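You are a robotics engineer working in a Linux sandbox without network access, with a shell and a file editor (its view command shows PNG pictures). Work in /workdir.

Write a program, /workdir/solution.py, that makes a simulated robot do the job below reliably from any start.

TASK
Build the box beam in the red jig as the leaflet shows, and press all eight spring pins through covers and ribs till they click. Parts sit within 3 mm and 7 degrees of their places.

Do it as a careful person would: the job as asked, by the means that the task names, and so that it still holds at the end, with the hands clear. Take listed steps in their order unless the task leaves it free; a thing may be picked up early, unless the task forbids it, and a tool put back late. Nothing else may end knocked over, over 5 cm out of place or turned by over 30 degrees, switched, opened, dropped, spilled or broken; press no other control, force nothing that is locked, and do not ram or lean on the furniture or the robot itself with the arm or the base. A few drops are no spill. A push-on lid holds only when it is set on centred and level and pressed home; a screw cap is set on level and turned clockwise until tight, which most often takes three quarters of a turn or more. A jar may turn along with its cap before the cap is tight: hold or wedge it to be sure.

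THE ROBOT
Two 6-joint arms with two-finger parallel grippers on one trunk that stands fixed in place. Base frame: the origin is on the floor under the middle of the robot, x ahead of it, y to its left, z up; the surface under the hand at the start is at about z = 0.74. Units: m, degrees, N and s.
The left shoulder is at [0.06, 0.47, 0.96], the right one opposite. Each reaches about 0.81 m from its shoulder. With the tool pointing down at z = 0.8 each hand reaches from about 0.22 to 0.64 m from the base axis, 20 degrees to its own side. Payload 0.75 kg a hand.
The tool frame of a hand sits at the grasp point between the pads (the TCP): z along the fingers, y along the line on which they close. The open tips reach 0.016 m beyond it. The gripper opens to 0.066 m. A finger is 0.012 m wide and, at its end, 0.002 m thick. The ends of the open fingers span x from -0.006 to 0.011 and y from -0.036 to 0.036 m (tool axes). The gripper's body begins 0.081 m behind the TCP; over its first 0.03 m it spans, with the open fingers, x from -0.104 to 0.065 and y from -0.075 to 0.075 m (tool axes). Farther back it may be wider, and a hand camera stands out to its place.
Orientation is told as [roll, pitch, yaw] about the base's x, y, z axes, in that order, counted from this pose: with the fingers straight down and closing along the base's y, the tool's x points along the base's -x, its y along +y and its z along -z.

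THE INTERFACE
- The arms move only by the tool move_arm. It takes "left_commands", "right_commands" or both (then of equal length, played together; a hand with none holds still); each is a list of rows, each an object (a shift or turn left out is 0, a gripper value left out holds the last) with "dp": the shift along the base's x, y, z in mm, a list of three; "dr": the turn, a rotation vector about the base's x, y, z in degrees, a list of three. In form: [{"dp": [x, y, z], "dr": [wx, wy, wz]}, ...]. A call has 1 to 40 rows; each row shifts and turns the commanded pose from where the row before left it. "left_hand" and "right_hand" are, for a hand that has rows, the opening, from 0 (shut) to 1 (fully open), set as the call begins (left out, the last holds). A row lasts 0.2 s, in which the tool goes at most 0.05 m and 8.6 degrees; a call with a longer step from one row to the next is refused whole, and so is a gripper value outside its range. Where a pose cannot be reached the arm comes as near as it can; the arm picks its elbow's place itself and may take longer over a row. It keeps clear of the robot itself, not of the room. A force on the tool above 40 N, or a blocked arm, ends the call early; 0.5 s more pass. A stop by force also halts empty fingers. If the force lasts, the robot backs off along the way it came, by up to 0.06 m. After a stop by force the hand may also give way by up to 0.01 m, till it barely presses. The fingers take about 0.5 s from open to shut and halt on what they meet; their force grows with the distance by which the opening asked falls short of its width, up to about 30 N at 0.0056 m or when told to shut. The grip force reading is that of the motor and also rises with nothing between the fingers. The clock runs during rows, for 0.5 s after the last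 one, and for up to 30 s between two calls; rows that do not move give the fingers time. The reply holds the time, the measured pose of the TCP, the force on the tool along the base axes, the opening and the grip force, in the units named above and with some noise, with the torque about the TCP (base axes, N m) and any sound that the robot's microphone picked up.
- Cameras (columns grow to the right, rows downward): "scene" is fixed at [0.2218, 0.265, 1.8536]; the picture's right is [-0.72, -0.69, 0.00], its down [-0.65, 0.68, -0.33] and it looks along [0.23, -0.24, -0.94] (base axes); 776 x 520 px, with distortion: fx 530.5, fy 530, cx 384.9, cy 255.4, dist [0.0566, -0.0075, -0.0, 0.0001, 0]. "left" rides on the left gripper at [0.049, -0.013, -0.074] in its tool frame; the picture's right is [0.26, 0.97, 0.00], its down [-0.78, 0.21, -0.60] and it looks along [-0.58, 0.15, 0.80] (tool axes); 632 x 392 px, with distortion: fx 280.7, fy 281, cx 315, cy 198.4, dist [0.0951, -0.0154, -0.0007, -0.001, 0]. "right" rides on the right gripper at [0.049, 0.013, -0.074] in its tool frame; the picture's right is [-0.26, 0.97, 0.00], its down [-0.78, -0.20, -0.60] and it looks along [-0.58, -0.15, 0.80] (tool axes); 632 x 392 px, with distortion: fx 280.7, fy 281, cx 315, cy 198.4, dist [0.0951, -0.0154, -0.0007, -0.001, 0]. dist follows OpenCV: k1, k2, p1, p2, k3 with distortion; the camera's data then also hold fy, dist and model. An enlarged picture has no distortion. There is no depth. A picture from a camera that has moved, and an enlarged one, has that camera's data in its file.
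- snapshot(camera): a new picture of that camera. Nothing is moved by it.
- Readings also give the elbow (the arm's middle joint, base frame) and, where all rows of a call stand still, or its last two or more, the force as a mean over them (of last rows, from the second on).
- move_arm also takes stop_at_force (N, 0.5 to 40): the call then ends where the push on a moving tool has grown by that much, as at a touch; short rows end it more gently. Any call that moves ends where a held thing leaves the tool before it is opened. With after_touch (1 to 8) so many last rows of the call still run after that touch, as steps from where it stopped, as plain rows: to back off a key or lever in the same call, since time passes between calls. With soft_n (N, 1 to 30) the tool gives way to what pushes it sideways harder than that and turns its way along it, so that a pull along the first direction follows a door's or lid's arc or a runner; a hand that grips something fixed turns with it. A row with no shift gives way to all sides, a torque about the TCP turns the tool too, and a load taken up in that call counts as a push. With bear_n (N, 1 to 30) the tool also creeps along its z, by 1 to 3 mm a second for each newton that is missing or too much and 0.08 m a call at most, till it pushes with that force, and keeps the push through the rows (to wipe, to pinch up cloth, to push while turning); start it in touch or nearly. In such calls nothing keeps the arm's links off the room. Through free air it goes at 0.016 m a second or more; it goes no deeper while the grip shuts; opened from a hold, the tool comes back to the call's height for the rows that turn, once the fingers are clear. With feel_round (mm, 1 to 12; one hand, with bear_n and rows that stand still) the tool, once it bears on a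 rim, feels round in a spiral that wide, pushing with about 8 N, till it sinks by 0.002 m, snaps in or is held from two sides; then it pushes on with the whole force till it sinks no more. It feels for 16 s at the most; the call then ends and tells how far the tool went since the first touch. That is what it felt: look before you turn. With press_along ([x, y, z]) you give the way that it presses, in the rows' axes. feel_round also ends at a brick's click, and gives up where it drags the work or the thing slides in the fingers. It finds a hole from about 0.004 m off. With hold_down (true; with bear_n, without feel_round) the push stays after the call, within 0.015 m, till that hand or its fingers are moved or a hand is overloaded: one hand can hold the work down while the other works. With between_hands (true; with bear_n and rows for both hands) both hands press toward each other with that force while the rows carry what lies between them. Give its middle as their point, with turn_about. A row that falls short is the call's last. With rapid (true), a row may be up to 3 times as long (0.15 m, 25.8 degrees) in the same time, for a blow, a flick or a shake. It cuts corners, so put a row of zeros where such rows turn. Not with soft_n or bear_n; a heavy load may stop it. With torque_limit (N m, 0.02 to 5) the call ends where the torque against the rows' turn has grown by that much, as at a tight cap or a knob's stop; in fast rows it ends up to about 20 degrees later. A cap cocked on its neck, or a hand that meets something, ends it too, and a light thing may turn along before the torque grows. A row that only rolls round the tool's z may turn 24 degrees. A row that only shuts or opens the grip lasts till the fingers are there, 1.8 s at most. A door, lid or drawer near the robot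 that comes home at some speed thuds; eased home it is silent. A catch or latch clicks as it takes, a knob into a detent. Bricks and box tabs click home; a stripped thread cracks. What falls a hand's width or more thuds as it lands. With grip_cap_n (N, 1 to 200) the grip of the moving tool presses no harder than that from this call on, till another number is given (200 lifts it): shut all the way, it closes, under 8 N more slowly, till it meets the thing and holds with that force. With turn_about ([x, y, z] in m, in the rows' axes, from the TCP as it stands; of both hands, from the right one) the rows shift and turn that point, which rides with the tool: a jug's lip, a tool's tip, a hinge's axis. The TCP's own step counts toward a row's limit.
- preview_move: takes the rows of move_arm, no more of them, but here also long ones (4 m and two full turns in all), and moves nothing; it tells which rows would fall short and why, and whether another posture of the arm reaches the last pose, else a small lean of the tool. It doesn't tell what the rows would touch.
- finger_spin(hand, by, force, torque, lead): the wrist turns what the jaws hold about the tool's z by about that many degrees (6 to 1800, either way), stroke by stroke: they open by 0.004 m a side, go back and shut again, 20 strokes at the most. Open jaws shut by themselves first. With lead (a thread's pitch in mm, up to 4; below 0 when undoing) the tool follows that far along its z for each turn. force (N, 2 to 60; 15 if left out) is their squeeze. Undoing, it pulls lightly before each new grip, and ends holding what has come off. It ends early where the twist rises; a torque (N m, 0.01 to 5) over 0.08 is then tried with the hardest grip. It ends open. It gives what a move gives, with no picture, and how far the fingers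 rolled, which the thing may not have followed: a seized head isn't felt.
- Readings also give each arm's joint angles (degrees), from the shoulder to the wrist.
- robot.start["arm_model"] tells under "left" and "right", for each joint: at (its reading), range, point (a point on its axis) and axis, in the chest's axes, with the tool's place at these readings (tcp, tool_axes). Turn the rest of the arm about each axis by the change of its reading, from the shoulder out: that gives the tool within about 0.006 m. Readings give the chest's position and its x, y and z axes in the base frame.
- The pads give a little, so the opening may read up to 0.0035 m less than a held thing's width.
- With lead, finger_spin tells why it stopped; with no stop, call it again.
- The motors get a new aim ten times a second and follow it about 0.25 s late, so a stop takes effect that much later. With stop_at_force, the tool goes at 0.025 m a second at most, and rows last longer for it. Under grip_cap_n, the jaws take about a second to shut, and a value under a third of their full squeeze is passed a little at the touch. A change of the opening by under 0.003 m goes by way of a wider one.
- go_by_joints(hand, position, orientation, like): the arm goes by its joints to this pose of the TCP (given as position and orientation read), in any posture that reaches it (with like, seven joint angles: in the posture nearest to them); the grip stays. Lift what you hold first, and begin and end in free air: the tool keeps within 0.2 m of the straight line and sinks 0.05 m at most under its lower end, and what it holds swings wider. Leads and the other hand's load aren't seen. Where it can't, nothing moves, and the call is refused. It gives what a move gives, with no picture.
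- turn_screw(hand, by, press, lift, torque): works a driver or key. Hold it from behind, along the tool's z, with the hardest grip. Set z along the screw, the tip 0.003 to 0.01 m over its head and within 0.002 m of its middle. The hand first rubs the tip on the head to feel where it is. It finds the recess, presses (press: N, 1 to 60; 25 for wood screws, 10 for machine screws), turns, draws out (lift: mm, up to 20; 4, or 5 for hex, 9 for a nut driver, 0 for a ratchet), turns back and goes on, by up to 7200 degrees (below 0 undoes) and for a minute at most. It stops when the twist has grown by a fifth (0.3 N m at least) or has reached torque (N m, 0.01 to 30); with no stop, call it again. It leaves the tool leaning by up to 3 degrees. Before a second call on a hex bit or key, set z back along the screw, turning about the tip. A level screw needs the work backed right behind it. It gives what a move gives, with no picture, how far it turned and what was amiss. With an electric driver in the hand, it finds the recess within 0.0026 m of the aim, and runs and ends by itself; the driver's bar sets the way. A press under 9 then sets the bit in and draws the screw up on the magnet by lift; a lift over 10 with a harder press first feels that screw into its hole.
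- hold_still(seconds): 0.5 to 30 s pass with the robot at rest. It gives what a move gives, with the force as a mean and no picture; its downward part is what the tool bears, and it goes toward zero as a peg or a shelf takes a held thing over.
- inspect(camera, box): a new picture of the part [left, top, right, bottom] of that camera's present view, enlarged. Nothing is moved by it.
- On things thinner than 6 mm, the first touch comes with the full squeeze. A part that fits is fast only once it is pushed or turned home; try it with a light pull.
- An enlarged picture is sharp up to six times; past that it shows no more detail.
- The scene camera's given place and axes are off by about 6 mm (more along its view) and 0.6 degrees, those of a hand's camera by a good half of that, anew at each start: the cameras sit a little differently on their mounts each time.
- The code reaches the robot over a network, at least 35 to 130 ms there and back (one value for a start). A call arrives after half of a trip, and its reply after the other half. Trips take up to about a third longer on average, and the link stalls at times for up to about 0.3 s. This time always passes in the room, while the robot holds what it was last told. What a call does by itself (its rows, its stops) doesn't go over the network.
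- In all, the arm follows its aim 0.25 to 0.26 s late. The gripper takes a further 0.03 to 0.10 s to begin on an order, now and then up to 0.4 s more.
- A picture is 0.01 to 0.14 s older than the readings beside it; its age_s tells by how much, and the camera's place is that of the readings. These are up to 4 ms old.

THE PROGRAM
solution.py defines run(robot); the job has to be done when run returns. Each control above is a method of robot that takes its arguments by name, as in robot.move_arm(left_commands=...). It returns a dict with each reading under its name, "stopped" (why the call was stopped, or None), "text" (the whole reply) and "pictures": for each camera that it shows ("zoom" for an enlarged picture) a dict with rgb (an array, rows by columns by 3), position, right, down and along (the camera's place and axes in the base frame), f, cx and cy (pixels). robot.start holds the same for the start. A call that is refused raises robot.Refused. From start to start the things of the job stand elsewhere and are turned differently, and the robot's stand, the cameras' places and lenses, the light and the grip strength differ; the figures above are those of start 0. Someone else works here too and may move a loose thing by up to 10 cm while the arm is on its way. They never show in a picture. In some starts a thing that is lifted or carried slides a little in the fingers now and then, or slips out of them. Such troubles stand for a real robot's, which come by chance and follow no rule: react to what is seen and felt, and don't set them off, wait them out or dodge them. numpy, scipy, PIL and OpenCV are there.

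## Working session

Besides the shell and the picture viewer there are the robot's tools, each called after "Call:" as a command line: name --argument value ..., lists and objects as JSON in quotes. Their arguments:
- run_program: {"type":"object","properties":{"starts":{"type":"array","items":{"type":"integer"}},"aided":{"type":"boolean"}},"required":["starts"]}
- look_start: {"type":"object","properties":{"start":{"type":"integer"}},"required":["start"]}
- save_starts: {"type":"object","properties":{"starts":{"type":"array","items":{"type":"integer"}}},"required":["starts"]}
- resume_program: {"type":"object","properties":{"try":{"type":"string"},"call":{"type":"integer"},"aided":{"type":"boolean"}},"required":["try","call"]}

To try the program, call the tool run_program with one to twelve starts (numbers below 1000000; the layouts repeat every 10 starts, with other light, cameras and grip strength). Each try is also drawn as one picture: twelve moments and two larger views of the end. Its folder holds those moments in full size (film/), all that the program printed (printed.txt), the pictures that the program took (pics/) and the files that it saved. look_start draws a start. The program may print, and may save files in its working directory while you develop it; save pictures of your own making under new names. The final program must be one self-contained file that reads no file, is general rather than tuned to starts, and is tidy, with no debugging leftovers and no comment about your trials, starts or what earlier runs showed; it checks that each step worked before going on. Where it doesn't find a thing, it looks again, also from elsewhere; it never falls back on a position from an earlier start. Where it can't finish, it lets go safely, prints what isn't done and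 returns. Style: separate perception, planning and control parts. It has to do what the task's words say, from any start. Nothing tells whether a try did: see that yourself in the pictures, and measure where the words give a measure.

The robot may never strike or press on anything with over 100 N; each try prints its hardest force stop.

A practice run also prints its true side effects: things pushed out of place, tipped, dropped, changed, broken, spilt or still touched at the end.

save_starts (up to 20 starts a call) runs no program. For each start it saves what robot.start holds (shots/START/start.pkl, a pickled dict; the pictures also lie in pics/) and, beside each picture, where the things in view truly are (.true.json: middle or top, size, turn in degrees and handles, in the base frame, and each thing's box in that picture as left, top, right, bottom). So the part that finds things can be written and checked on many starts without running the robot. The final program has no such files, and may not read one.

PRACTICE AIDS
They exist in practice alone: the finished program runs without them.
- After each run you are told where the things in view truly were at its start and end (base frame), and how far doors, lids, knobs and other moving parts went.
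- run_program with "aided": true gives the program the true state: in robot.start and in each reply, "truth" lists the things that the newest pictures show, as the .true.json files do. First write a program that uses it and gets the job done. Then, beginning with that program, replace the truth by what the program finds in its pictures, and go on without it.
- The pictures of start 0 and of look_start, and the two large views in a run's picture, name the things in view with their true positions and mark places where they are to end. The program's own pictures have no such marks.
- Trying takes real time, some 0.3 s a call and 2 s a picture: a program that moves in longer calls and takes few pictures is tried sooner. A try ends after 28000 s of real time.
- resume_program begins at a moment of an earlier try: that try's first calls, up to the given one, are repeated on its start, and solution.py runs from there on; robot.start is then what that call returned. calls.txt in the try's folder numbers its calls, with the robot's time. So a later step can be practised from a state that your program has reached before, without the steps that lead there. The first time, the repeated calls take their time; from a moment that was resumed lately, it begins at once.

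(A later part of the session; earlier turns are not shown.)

```bash
cd /workdir; cat src/f_arm.py; cat dev/tail.py
```

```text
# ======================================================================================
# CONTROL: the arms
# ======================================================================================


class Slack:
    """How far each joint trails its aim: a sag by gravity, and a play by friction. Learnt on the way."""

    def __init__(self):
        sag_per_load = [0, -0.217, -0.25, -0.4, -0.45, 0]
        play = [0.16, 0.35, 0.25, 0.12, 0.22, 0.12]
        play_per_load = [0, 0.095, 0.06, 0, 0, 0]
        self.terms = np.column_stack([sag_per_load, play, play_per_load, np.zeros(6), np.zeros(6)])
        self.doubts = np.array([np.diag([b, 0.15, d, 0.2, 0.05]) ** 2
                                for b, d in zip([0, .04, .08, .3, .3, 0], [0, .03, .05, .1, .1, 0])])

    @staticmethod
    def _features(load, sense):
        return np.column_stack([load, sense, sense * np.abs(load), np.ones(6), sense])

    def lag(self, load, sense):
        return (self.terms * self._features(load, sense)).sum(1)

    def forget(self, distance):
        """Far from where they were learnt, the local terms count for less."""
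        self.doubts[:, 3, 3] += min(distance / 200, 1) * 0.15 ** 2 + 0.01 ** 2
        self.doubts[:, 4, 4] += min(distance / 200, 1) * 0.05 ** 2 + 0.01 ** 2

    def learn(self, load, sense, lag, slid, noise):
        """A joint that slid shows its lag; one that stuck shows only that the lag is no smaller."""
        features = self._features(load, sense)
        surprise = lag - self.lag(load, sense)
        for joint in np.flatnonzero(slid | (surprise * sense > 0)):
            lever = self.doubts[joint] @ features[joint]
            gain = lever / (lever @ features[joint] + noise ** 2)
            self.terms[joint] += gain * surprise[joint]
            self.doubts[joint] -= np.outer(gain, lever)


class Setback(Exception):
    """A step did not work out; the message says what was seen or felt."""


class Arm:
    """Moves one arm to true poses, making up for its errors, its sag and its play."""

    def __init__(self, robot, side):
        self.robot, self.side = robot, side
        self.model, self.slack = ArmModel(robot.start, side), Slack()
        self.linkage = self.model.linkage
        self.take(robot.start)
        self.command, self.aim, self.astray = self.read, self.q, True
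        self.opening, self.load, self.parked, self.sounds = FULL_OPENING, None, False, []

    @property
    def tool(self):
        return self.model.tool(self.q)

    @property
    def width(self):
        return 1000 * float(self.reading("grip_width"))

    def holds_something(self):
        return self.width > EMPTY_WIDTH

    def reading(self, name):
        return np.array(self.reply[f"{self.side}_{name}"], float)

    @property
    def payload(self):
        return self.load.kind.weight if self.load else 0.0

    def loads(self, q):
        return self.linkage.loads(q, self.payload)

    def call(self, control, **arguments):
        """Calls one of the robot's controls, and notes what was heard."""
        try:
            reply = getattr(self.robot, control)(**arguments)
        except self.robot.Refused as refusal:
            self.command, self.aim, self.astray = self.read, self.q, True
            raise Setback(f"{control} was refused: {refusal}") from refusal
        self.sounds += re.findall(r"\w+", " ".join(re.findall(r"heard:(.*)", reply["text"])))
        return reply

    def take(self, reply):
        self.reply, self.read = reply, read_pose(reply, self.side)
        self.q = self.linkage.blend(self.reading("joint angles")[USED_JOINTS], self.read)

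    def look(self, box=None):
        """A picture of the hand's camera, placed by the arm's model, in which the fingers count as a screen."""
        if box is None:
            picture = self.call("snapshot", camera=self.side)["pictures"][self.side]
        else:
            picture = self.call("inspect", camera=self.side, box=box)["pictures"]["zoom"]
        self.read = told_camera(picture) @ self.model.told_fingers
        self.q = self.linkage.blend(self.q, self.read)
        view = View(picture, self.model.camera(self.q))
        view.screens = [(fingers_shape(self.width), self.tool)]
        return view

    def anchor(self):
        """Gives the robot an absolute command near the present pose, so that the commanded pose is known."""
        wanted = self.linkage.tool(self.q + self.slack.lag(self.loads(self.q), np.zeros(6)))
        place = wanted[:3, 3].round()
        angles = Rotation.from_matrix(wanted[:3, :3] @ POINTING_DOWN).as_euler("xyz", degrees=True).round()
        self.take(self.call("go_by_joints", hand=self.side, position=(place / 1000).tolist(),
                            orientation=angles.tolist(), like=np.insert(self.q, 2, 0).round(1).tolist()))
        self.command = pose(place, Rotation.from_euler("xyz", angles, degrees=True).as_matrix() @ POINTING_DOWN)
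        self.aim, self.astray = self.linkage.solve(self.command), False

    def send(self, commands, opening=None, **options):
        """Sends the commanded pose through these poses. The robot rounds each row's shift to tenths."""
        rows = []
        for command in commands:
            whole = gap(self.command, command)
            parts = int(max(np.linalg.norm(whole[:3]) / 48, np.linalg.norm(whole[3:]) / 8.3)) + 1
            for _ in range(parts):
                rows.append(np.r_[(whole[:3] / parts).round(1), (whole[3:] / parts).round(2)])
                self.command = nudged(self.command, rows[-1])
        if opening is not None and opening != self.opening:
            self.opening, options[f"{self.side}_hand"] = opening, min(opening / FULL_OPENING, 1.0)
        self.aim, self.parked, before = self.linkage.solve(self.command), False, self.read
        for first in range(0, len(rows), 40):
            listed = [{"dp": row[:3].tolist(), "dr": row[3:].tolist()} for row in rows[first:first + 40]]
            self.take(self.call("move_arm", **{f"{self.side}_commands": listed}, **options))
            trouble = self.reply["stopped"] or ("out of reach" if "out of reach" in self.reply["text"] else None)
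            if trouble:
                self.command, self.aim, self.astray = self.read, self.q, True
                raise Setback(f"the {self.side} arm's move ended early: {trouble}")
        self.slack.forget(np.linalg.norm(gap(before, self.read) * [1, 1, 1, 3, 3, 3]))

    def grip(self, opening, force=200):
        self.send([self.command], opening, grip_cap_n=force)

    def hold(self, thing, in_hand, grasp):
        self.load, thing.state, thing.in_hand, thing.grasp, thing.sighted = thing, "held", in_hand, grasp, False

    def carried(self, opening=None):
        """The hand and its load, each a (shape, pose in the tool's frame)."""
        hand = [(hand_shape(max(self.width, opening or 0) // 4 * 4 + 4, self.side), np.eye(4))]
        return hand + [(self.load.kind.shape, self.load.in_hand)] if self.load else hand

    def travel(self, goal, room, opening=None):
        """Goes over the things to a tool pose."""
        if self.astray:
            self.anchor()
        self.sweep(plan_path(self.model, self.q, goal, self.carried(opening), room), opening=opening)

    def glide(self, *tools, **options):
        """Goes through tool poses along straight lines."""
        if np.linalg.norm(gap(tools[-1], self.model.tool(self.model.joints(tools[-1])))) > 3:
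            raise Setback(f"the {self.side} arm doesn't reach there")
        legs = zip((self.tool,) + tools, tools)
        self.sweep([q for start, end in legs for q in straight(self.model, start, end, self.q)], **options)

    def miss(self, goal, point):
        """The way from a point of the tool to where it would be in the goal pose."""
        return carry(goal, point) - carry(self.tool, point)

    def height(self, goal, point):
        return -self.miss(goal, point)[2]

    def step_to(self, goal, point, height, free=True):
        """A fine step down, which takes a point of the tool to a height over its place in the goal pose.

        It draws the tool in only so far that the shoulder, whose play is wide, needn't turn back.
        """
        shift = self.miss(goal, point) + height * Z
        shift[:2] *= 0.8 * (np.linalg.norm(shift[:2]) > 0.3)
        turn_per_shift = np.linalg.inv(self.linkage.jacobian(self.q))[1, :3]
        outward = unit(turn_per_shift * [1, 1, 0])
        forgone = np.clip(-(turn_per_shift @ shift) / (turn_per_shift @ outward), 0, max(-shift @ outward, 0))
        self.nudge(shift + forgone * outward, free)

    def lower(self, goal, point, heights, leeway, complaint):
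        """Goes down by way of some heights over the goal pose, and complains if the tool stays behind twice."""
        for height in heights:
            for _ in range(2):
                self.step_to(goal, point, height, free=False)
                if self.height(goal, point) < height + leeway:
                    break
            else:
                raise Setback(f"{complaint}, {self.height(goal, point):.0f} mm short")

    def line_up(self, goal, point, height, within):
        """Comes down till a point of the tool is at a height over its place in the goal pose, and in line with it."""
        for _ in range(4):
            self.glide(shifted(goal, (height + 18) * Z), shifted(goal, (height + 9) * Z))
            self.step_to(goal, point, height + 4)
            self.step_to(goal, point, height)
            if np.linalg.norm(self.miss(goal, point)[:2]) < within:
                break

    def press(self, force):
        """Pushes down with about this force (N), by aims that give each joint its share of it."""
        sinking = np.linalg.solve(self.linkage.jacobian(self.q), np.r_[-Z, 0, 0, 0])
        sense = np.clip(sinking / 0.04, -1, 1) * (force > 0)
        lag = self.slack.lag(self.linkage.loads(self.q, self.payload - force), sense)
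        aim = np.clip(self.q + lag, *self.linkage.limits.T)
        self.send([self.linkage.tool(step) for step in np.linspace(self.aim, aim, 4)[1:]])

    def park(self, room):
        """Swings the arm out to its side, clear of the work and of the scene camera's view."""
        if not self.parked:
            outward = 1 if self.side == "left" else -1
            place = self.linkage.shoulder + (70, 250 * outward, 60)
            self.travel(pose(place, about_z(75 * outward) @ POINTING_DOWN), room)
            self.parked = True

    def sweep(self, path, free=True, **options):
        """Takes the joints through the path's angles, to within a millimetre or two at the tool."""
        begin = passed = self.q
        aims, sense = [self.aim], np.zeros(6)
        for q in self.model.spare_shoulder(self.q, path, self.payload):
            moving = np.abs(q - passed) > 0.03
            turned = moving & (np.sign(q - passed) != sense)
            sense, begin = np.where(turned, np.sign(q - passed), sense), np.where(turned, passed, begin)
            if turned.any():
                aims.append(np.where(moving, passed + self.slack.lag(self.loads(passed), sense), aims[-1]))
            aims.append(np.where(moving, q + self.slack.lag(self.loads(q), sense), aims[-1]))
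            passed = np.where(moving, q, passed)
        self.send([self.linkage.tool(aim) for aim in paced(np.clip(aims, *self.linkage.limits.T))], **options)
        if free:
            self.slack.learn(self.loads(self.q), sense, self.aim - self.q, (self.q - begin) * sense > 0.2, 0.2)

    def nudge(self, shift, free=True, **options):
        """Shifts the tool finely. The command isn't turned, since small turns make the wrist jitter."""
        begin, start = self.q, self.linkage.tool(self.q)[:3, 3]
        shift = self.linkage.tool(self.model.joints(shifted(self.tool, shift)))[:3, 3] - start
        length = np.linalg.norm(shift)
        parts = [1 - rest / length for rest in (22, 12, 6, 2.2) if rest < length - 1.5] + [1]
        q, aim, command, commands, sense = self.q, self.aim, self.command, [], np.zeros(6)
        for part in parts:
            load = self.loads(q)
            upper = np.maximum(self.slack.lag(load, np.ones(6)), aim - q)
            lower = np.minimum(self.slack.lag(load, -np.ones(6)), aim - q)
            moves, steers = self.linkage.jacobian(q)[:3], np.linalg.inv(self.linkage.jacobian(aim))[:, :3]
            wanted = start + part * shift - self.linkage.tool(q)[:3, 3]
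            step = wanted.copy()
            for _ in range(40):
                lag = aim + steers @ step - q
                step += 0.6 * (wanted - moves @ (lag - np.clip(lag, lower, upper)))
                step = wanted + np.clip(step - wanted, [-5, -5, -22], [5, 5, 22])
            if part == 1 and np.linalg.norm(step) < 2:
                commands.append(shifted(command, step + 2.2 * Z))
            command = shifted(command, step)
            commands.append(command)
            aim = self.linkage.solve(command)
            slid = aim - q - np.clip(aim - q, lower, upper)
            turned = (np.abs(slid) > 0.01) & (np.sign(slid) != sense)
            sense, begin = np.where(turned, np.sign(slid), sense), np.where(turned, q, begin)
            q = q + slid
        self.send(commands, **options)
        if free:
            sense = np.where(np.abs(self.q - begin) > 0.1, np.sign(self.q - begin), sense)
            self.slack.learn(self.loads(self.q), sense, self.aim - self.q, (self.q - begin) * sense > 0.1, 0.06)
# ---------------- development only ----------------
import pickle,time,traceback,sys,os,io
np.set_printoptions(precision=2,suppress=True,linewidth=170)
class Spy:
    def __init__(s,robot,n=0): s._r=robot; s.n=n; s.start=robot.start; s.Refused=robot.Refused; s.last=robot.start; s.truth=None
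    def __getattr__(s,name):
        f=getattr(s._r,name)
        def call(**k):
            r=f(**k); s.n+=1; s.last=r if 'time' in r else s.last
            if r.get('truth'): s.truth=r['truth']
            extra=[l for l in r['text'].splitlines() if 'stops so far' not in l and any(w in l.lower() for w in ('heard','sound','click','thud','stop','short','felt','sank'))]
            if extra: print('   [%d] %s: %s'%(s.n,name,' / '.join(extra)[:400]))
            return r
        return call
G=globals(); SPY=[None]; QUIET=[True]; KEEP=[False]; VIEWS=[]
NAMED={k:v for k,v in G.items() if isinstance(v,(Kind,type))}
NAMED.update({k+'.shape':v.shape for k,v in list(NAMED.items()) if isinstance(v,Kind)}); NAMED.update({'goal%d'%i:g for i,g in enumerate(GOALS)})
IDS={id(v):k for k,v in NAMED.items()}
class P(pickle.Pickler):
    def persistent_id(s,o): return 'robot' if o is SPY[0] else IDS.get(id(o))
class U(pickle.Unpickler):
    def persistent_load(s,k): return SPY[0] if k=='robot' else NAMED[k]
def checkpoint(job,k):
    for a in job.bench.arms: a.reply={x:v for x,v in a.reply.items() if x!='pictures'}
    P(open('ck_%d.pkl'%SPY[0].n,'wb')).dump((job,k)); print('=== checkpoint call %d (goal %s) t=%.0f cpu=%.0f'%(SPY[0].n,k,SPY[0].last['time'],time.process_time()))
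def overlay(view,items,scale=1,img=None):
    im=cv2.resize(view.rgb[:,:,::-1],None,fx=scale,fy=scale,interpolation=cv2.INTER_CUBIC).copy() if img is None else img
    for shape,at,*rest in items:
        t=Trace(view,shape,at,rest[0] if rest else (),count=2000)
        if not len(t.points): continue
        px,n,_=t.linearise(at); off,st=t.match(px,n,1.5)
        for p,o,s in zip(px,off,st):
            c=(0,255,0) if s>0.3 and abs(o)<1.3 else (0,0,255)
            q=((p+0.5)*scale-0.5).round().astype(int); im[q[1],q[0]]=c
            if scale>1: im[q[1]:q[1]+2,q[0]:q[0]+2]=c
    return im
_fit=fit_shape; _lik=likeliest_fit; IM={}; HOLD=[]
def f1(v): return '['+' '.join('%.1f'%x for x in v)+']'
def draw(view,shape,at,screens):
    n=SPY[0].n
    if view.size[0]<800:
        IM[n]=overlay(view,[(shape,at,screens)],2,IM.get(n)); cv2.imwrite('v%03d.jpg'%n,IM[n],[1,80])
        for m in [m for m in IM if m!=n]: del IM[m]
def keep(who,name,views,shape,guess,spread,screens,at):
    if KEEP[0]: P(open('fits.pkl','ab')).dump((SPY[0].n,who,name,[(cv2.imencode('.jpg',v.rgb,[1,97])[1],v.f,v.middle,v.camera,v.screens) for v in views],shape,guess,spread,screens,at))
def true_off(kind,at):
    T=[1000*np.array(t['centre']) for t in (SPY[0].truth or []) if kind.name in t['name'] and 'centre' in t]
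    if not T: return ''
    d=min((kind.middle(at)-t for t in T),key=np.linalg.norm)
    return ' TRUE'+f1(d) if np.linalg.norm(d)<40 else ''
def likeliest_fit(views,kind,guess,spreads,screens=()):
    HOLD.clear(); fit=_lik(views,kind,guess,spreads,screens); who=sys._getframe(1).f_code.co_name
    print('   [%d] %s #%d %s d %s%s'%(SPY[0].n,who.replace('check_',''),HOLD.index(fit),' '.join('%.2f/%.2f'%(f.support,f.firmness) for f in HOLD),f1(gap(guess,fit.at)),true_off(kind,fit.at)))
    draw(views[-1],kind.shape,fit.at,screens); keep(who,kind.name,views,kind.shape,guess,spreads,screens,fit.at)
    return fit
def fit_shape(views,shape,guess,spread,screens=(),tries=6):
    fit=_fit(views,shape,guess,spread,screens,tries); who=sys._getframe(1).f_code.co_name
    if who=='<genexpr>' or who=='<listcomp>': who=sys._getframe(2).f_code.co_name
    if who=='likeliest_fit': HOLD.append(fit)
    elif not QUIET[0] and who not in('best_resting_fit','leaning_fit','tumbled_fits'):
        name=IDS.get(id(shape),'beam').split('.')[0]
        print('   [%d] %s %.2f/%.2f n%d d %s%s'%(SPY[0].n,who,fit.support,fit.firmness,fit.points,f1(gap(guess,fit.at)),true_off(G[name],fit.at) if name in G else ''))
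        draw(views[0],shape,fit.at,screens); keep(who,name,views,shape,guess,spread,screens,fit.at)
    return fit
def trace(cls,name,say):
    f=getattr(cls,name)
    def g(s,*a,**k):
        r=f(s,*a,**k)
        if not QUIET[0]: print(say(s,r,*a,**k))
        return r
    setattr(cls,name,g)
def before(cls,name,say):
    f=getattr(cls,name)
    def g(s,*a,**k):
        print(say(s,*a,**k)); return f(s,*a,**k)
    setattr(cls,name,g)
def tilt(t): return 't%.0f%s'%(angle_between(t[:3,2],-Z),'H' if t[2,0]>0 else 'L')
trace(Arm,'step_to',lambda s,r,goal,point,height,free=True,**k:'   [%d] step h%.0f %s rot %.1f'%(SPY[0].n,height,f1(-s.miss(goal,point)),np.linalg.norm(gap(goal,s.tool)[3:])))
trace(Arm,'glide',lambda s,r,*t,**k:'   [%d] glide %s'%(SPY[0].n,f1(gap(t[-1],s.tool))))
trace(Arm,'grip',lambda s,r,o,*a:'   [%d] grip %s -> %.1f force %.1f'%(SPY[0].n,o,s.width,s.reading('grasp_force')))
before(Hands,'pick_up',lambda s,th,m:'PICK %s %s by %s %s o%s w%s sk%s cost %.1f final %s'%(th.kind.name,th.kind.middle(th.at).round(),m.side,tilt(th.at@m.approach),m.opening,m.grasp.width,m.twist,m.cost,m.final))
before(Hands,'set_down',lambda s,a,d:'SET DOWN %s %s'%(d[:3,3].round(),tilt(d@inverse(a.load.in_hand))))
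before(Hands,'hand_over',lambda s,a,m:'HAND OVER %s %s %s'%(m.destination[:3,3].round(),tilt(m.destination@inverse(a.load.in_hand)),tilt(m.destination@m.taker.approach)))
before(Hands,'build_in',lambda s,a,g,d:'BUILD IN %s %s by %s %s bend %.0f'%(g.kind.name,g.in_channel[:3,3],a.side,tilt(d@inverse(a.load.in_hand)),a.model.joints(d@inverse(a.load.in_hand))[2]-a.linkage.crook))
_send=Arm.send
def send(s,commands,*a,**k):
    q0,aim0,c0=s.q.copy(),s.aim.copy(),s.command.copy()
    try: return _send(s,commands,*a,**k)
    finally:
        pickle.dump(dict(n=SPY[0].n,side=s.side,who=sys._getframe(1).f_code.co_name,q0=q0,aim0=aim0,c0=c0,commands=np.array(commands),c1=s.command,aim=s.aim,q=s.q,payload=s.payload,astray=s.astray,free=sys._getframe(1).f_locals.get('free',True),
                         F=s.reading('ft_force'),M=s.reading('moment'),terms=s.slack.terms.copy(),raw=s.reading('joint angles')),open('moves.pkl','ab')) if KEEP[0] else 0
Arm.send=send
def resumed(robot):
    """resume_program: the checkpoint is named in /workdir/dev/resume.txt"""
    if robot.start['time']<1: return None
    path=open('/workdir/dev/resume.txt').read().strip(); SPY[0].n=int(path.split('_')[-1][:-4])
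    return U(open(path,'rb')).load()
trace(Bench,'survey',lambda s,r:'SURVEY '+' '.join('%s%s%s'%(t.kind.name[:3],t.kind.middle(t.at).round().astype(int),'LOST' if t.state=='lost' else '') for t in s.things if t.state in('loose','lost')))
trace(Arm,'press',lambda s,r,f:'   [%d] press %d at %s F %s w %.1f'%(SPY[0].n,f,f1(s.tool[:3,3]),f1(s.reading('ft_force')),s.width))
before(Hands,'push',lambda s,th,p:'PUSH %s %s by %s %s way %s'%(th.kind.name,th.kind.middle(th.at).round(),p.side,tilt(th.at@p.approach),p.way.round()))
before(Hands,'discard',lambda s,a:'DISCARD %s'%a.load.kind.name)
before(Hands,'press_home',lambda s,th,d:'PRESS HOME %s'%f1(gap(d,th.at)))
trace(Bench,'look_at',lambda s,r,t,*a:'   [%d] look_at %s %s'%(SPY[0].n,t.round(),'none' if r is None else 'from %s'%(r.camera[:3,3]-t).round()))
_search=Bench.search
def search(s):
    if s.of(None,'lost'): print('SEARCH',[t.kind.name for t in s.of(None,'lost')])
    return _search(s)
Bench.search=search
_setback=Setback.__init__
def sb(s,*a): print('!! [%d] %s'%(SPY[0].n,str(a[0])[:150])); _setback(s,*a)
Setback.__init__=sb
trace(Bench,'find_leaning',lambda s,r,v,th,*a:'   [%d] LEANING %s %s %s %s %s'%(SPY[0].n,th.kind.name,r,th.state,f1(th.kind.middle(th.at)),f1(th.at[2,:3])))
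```

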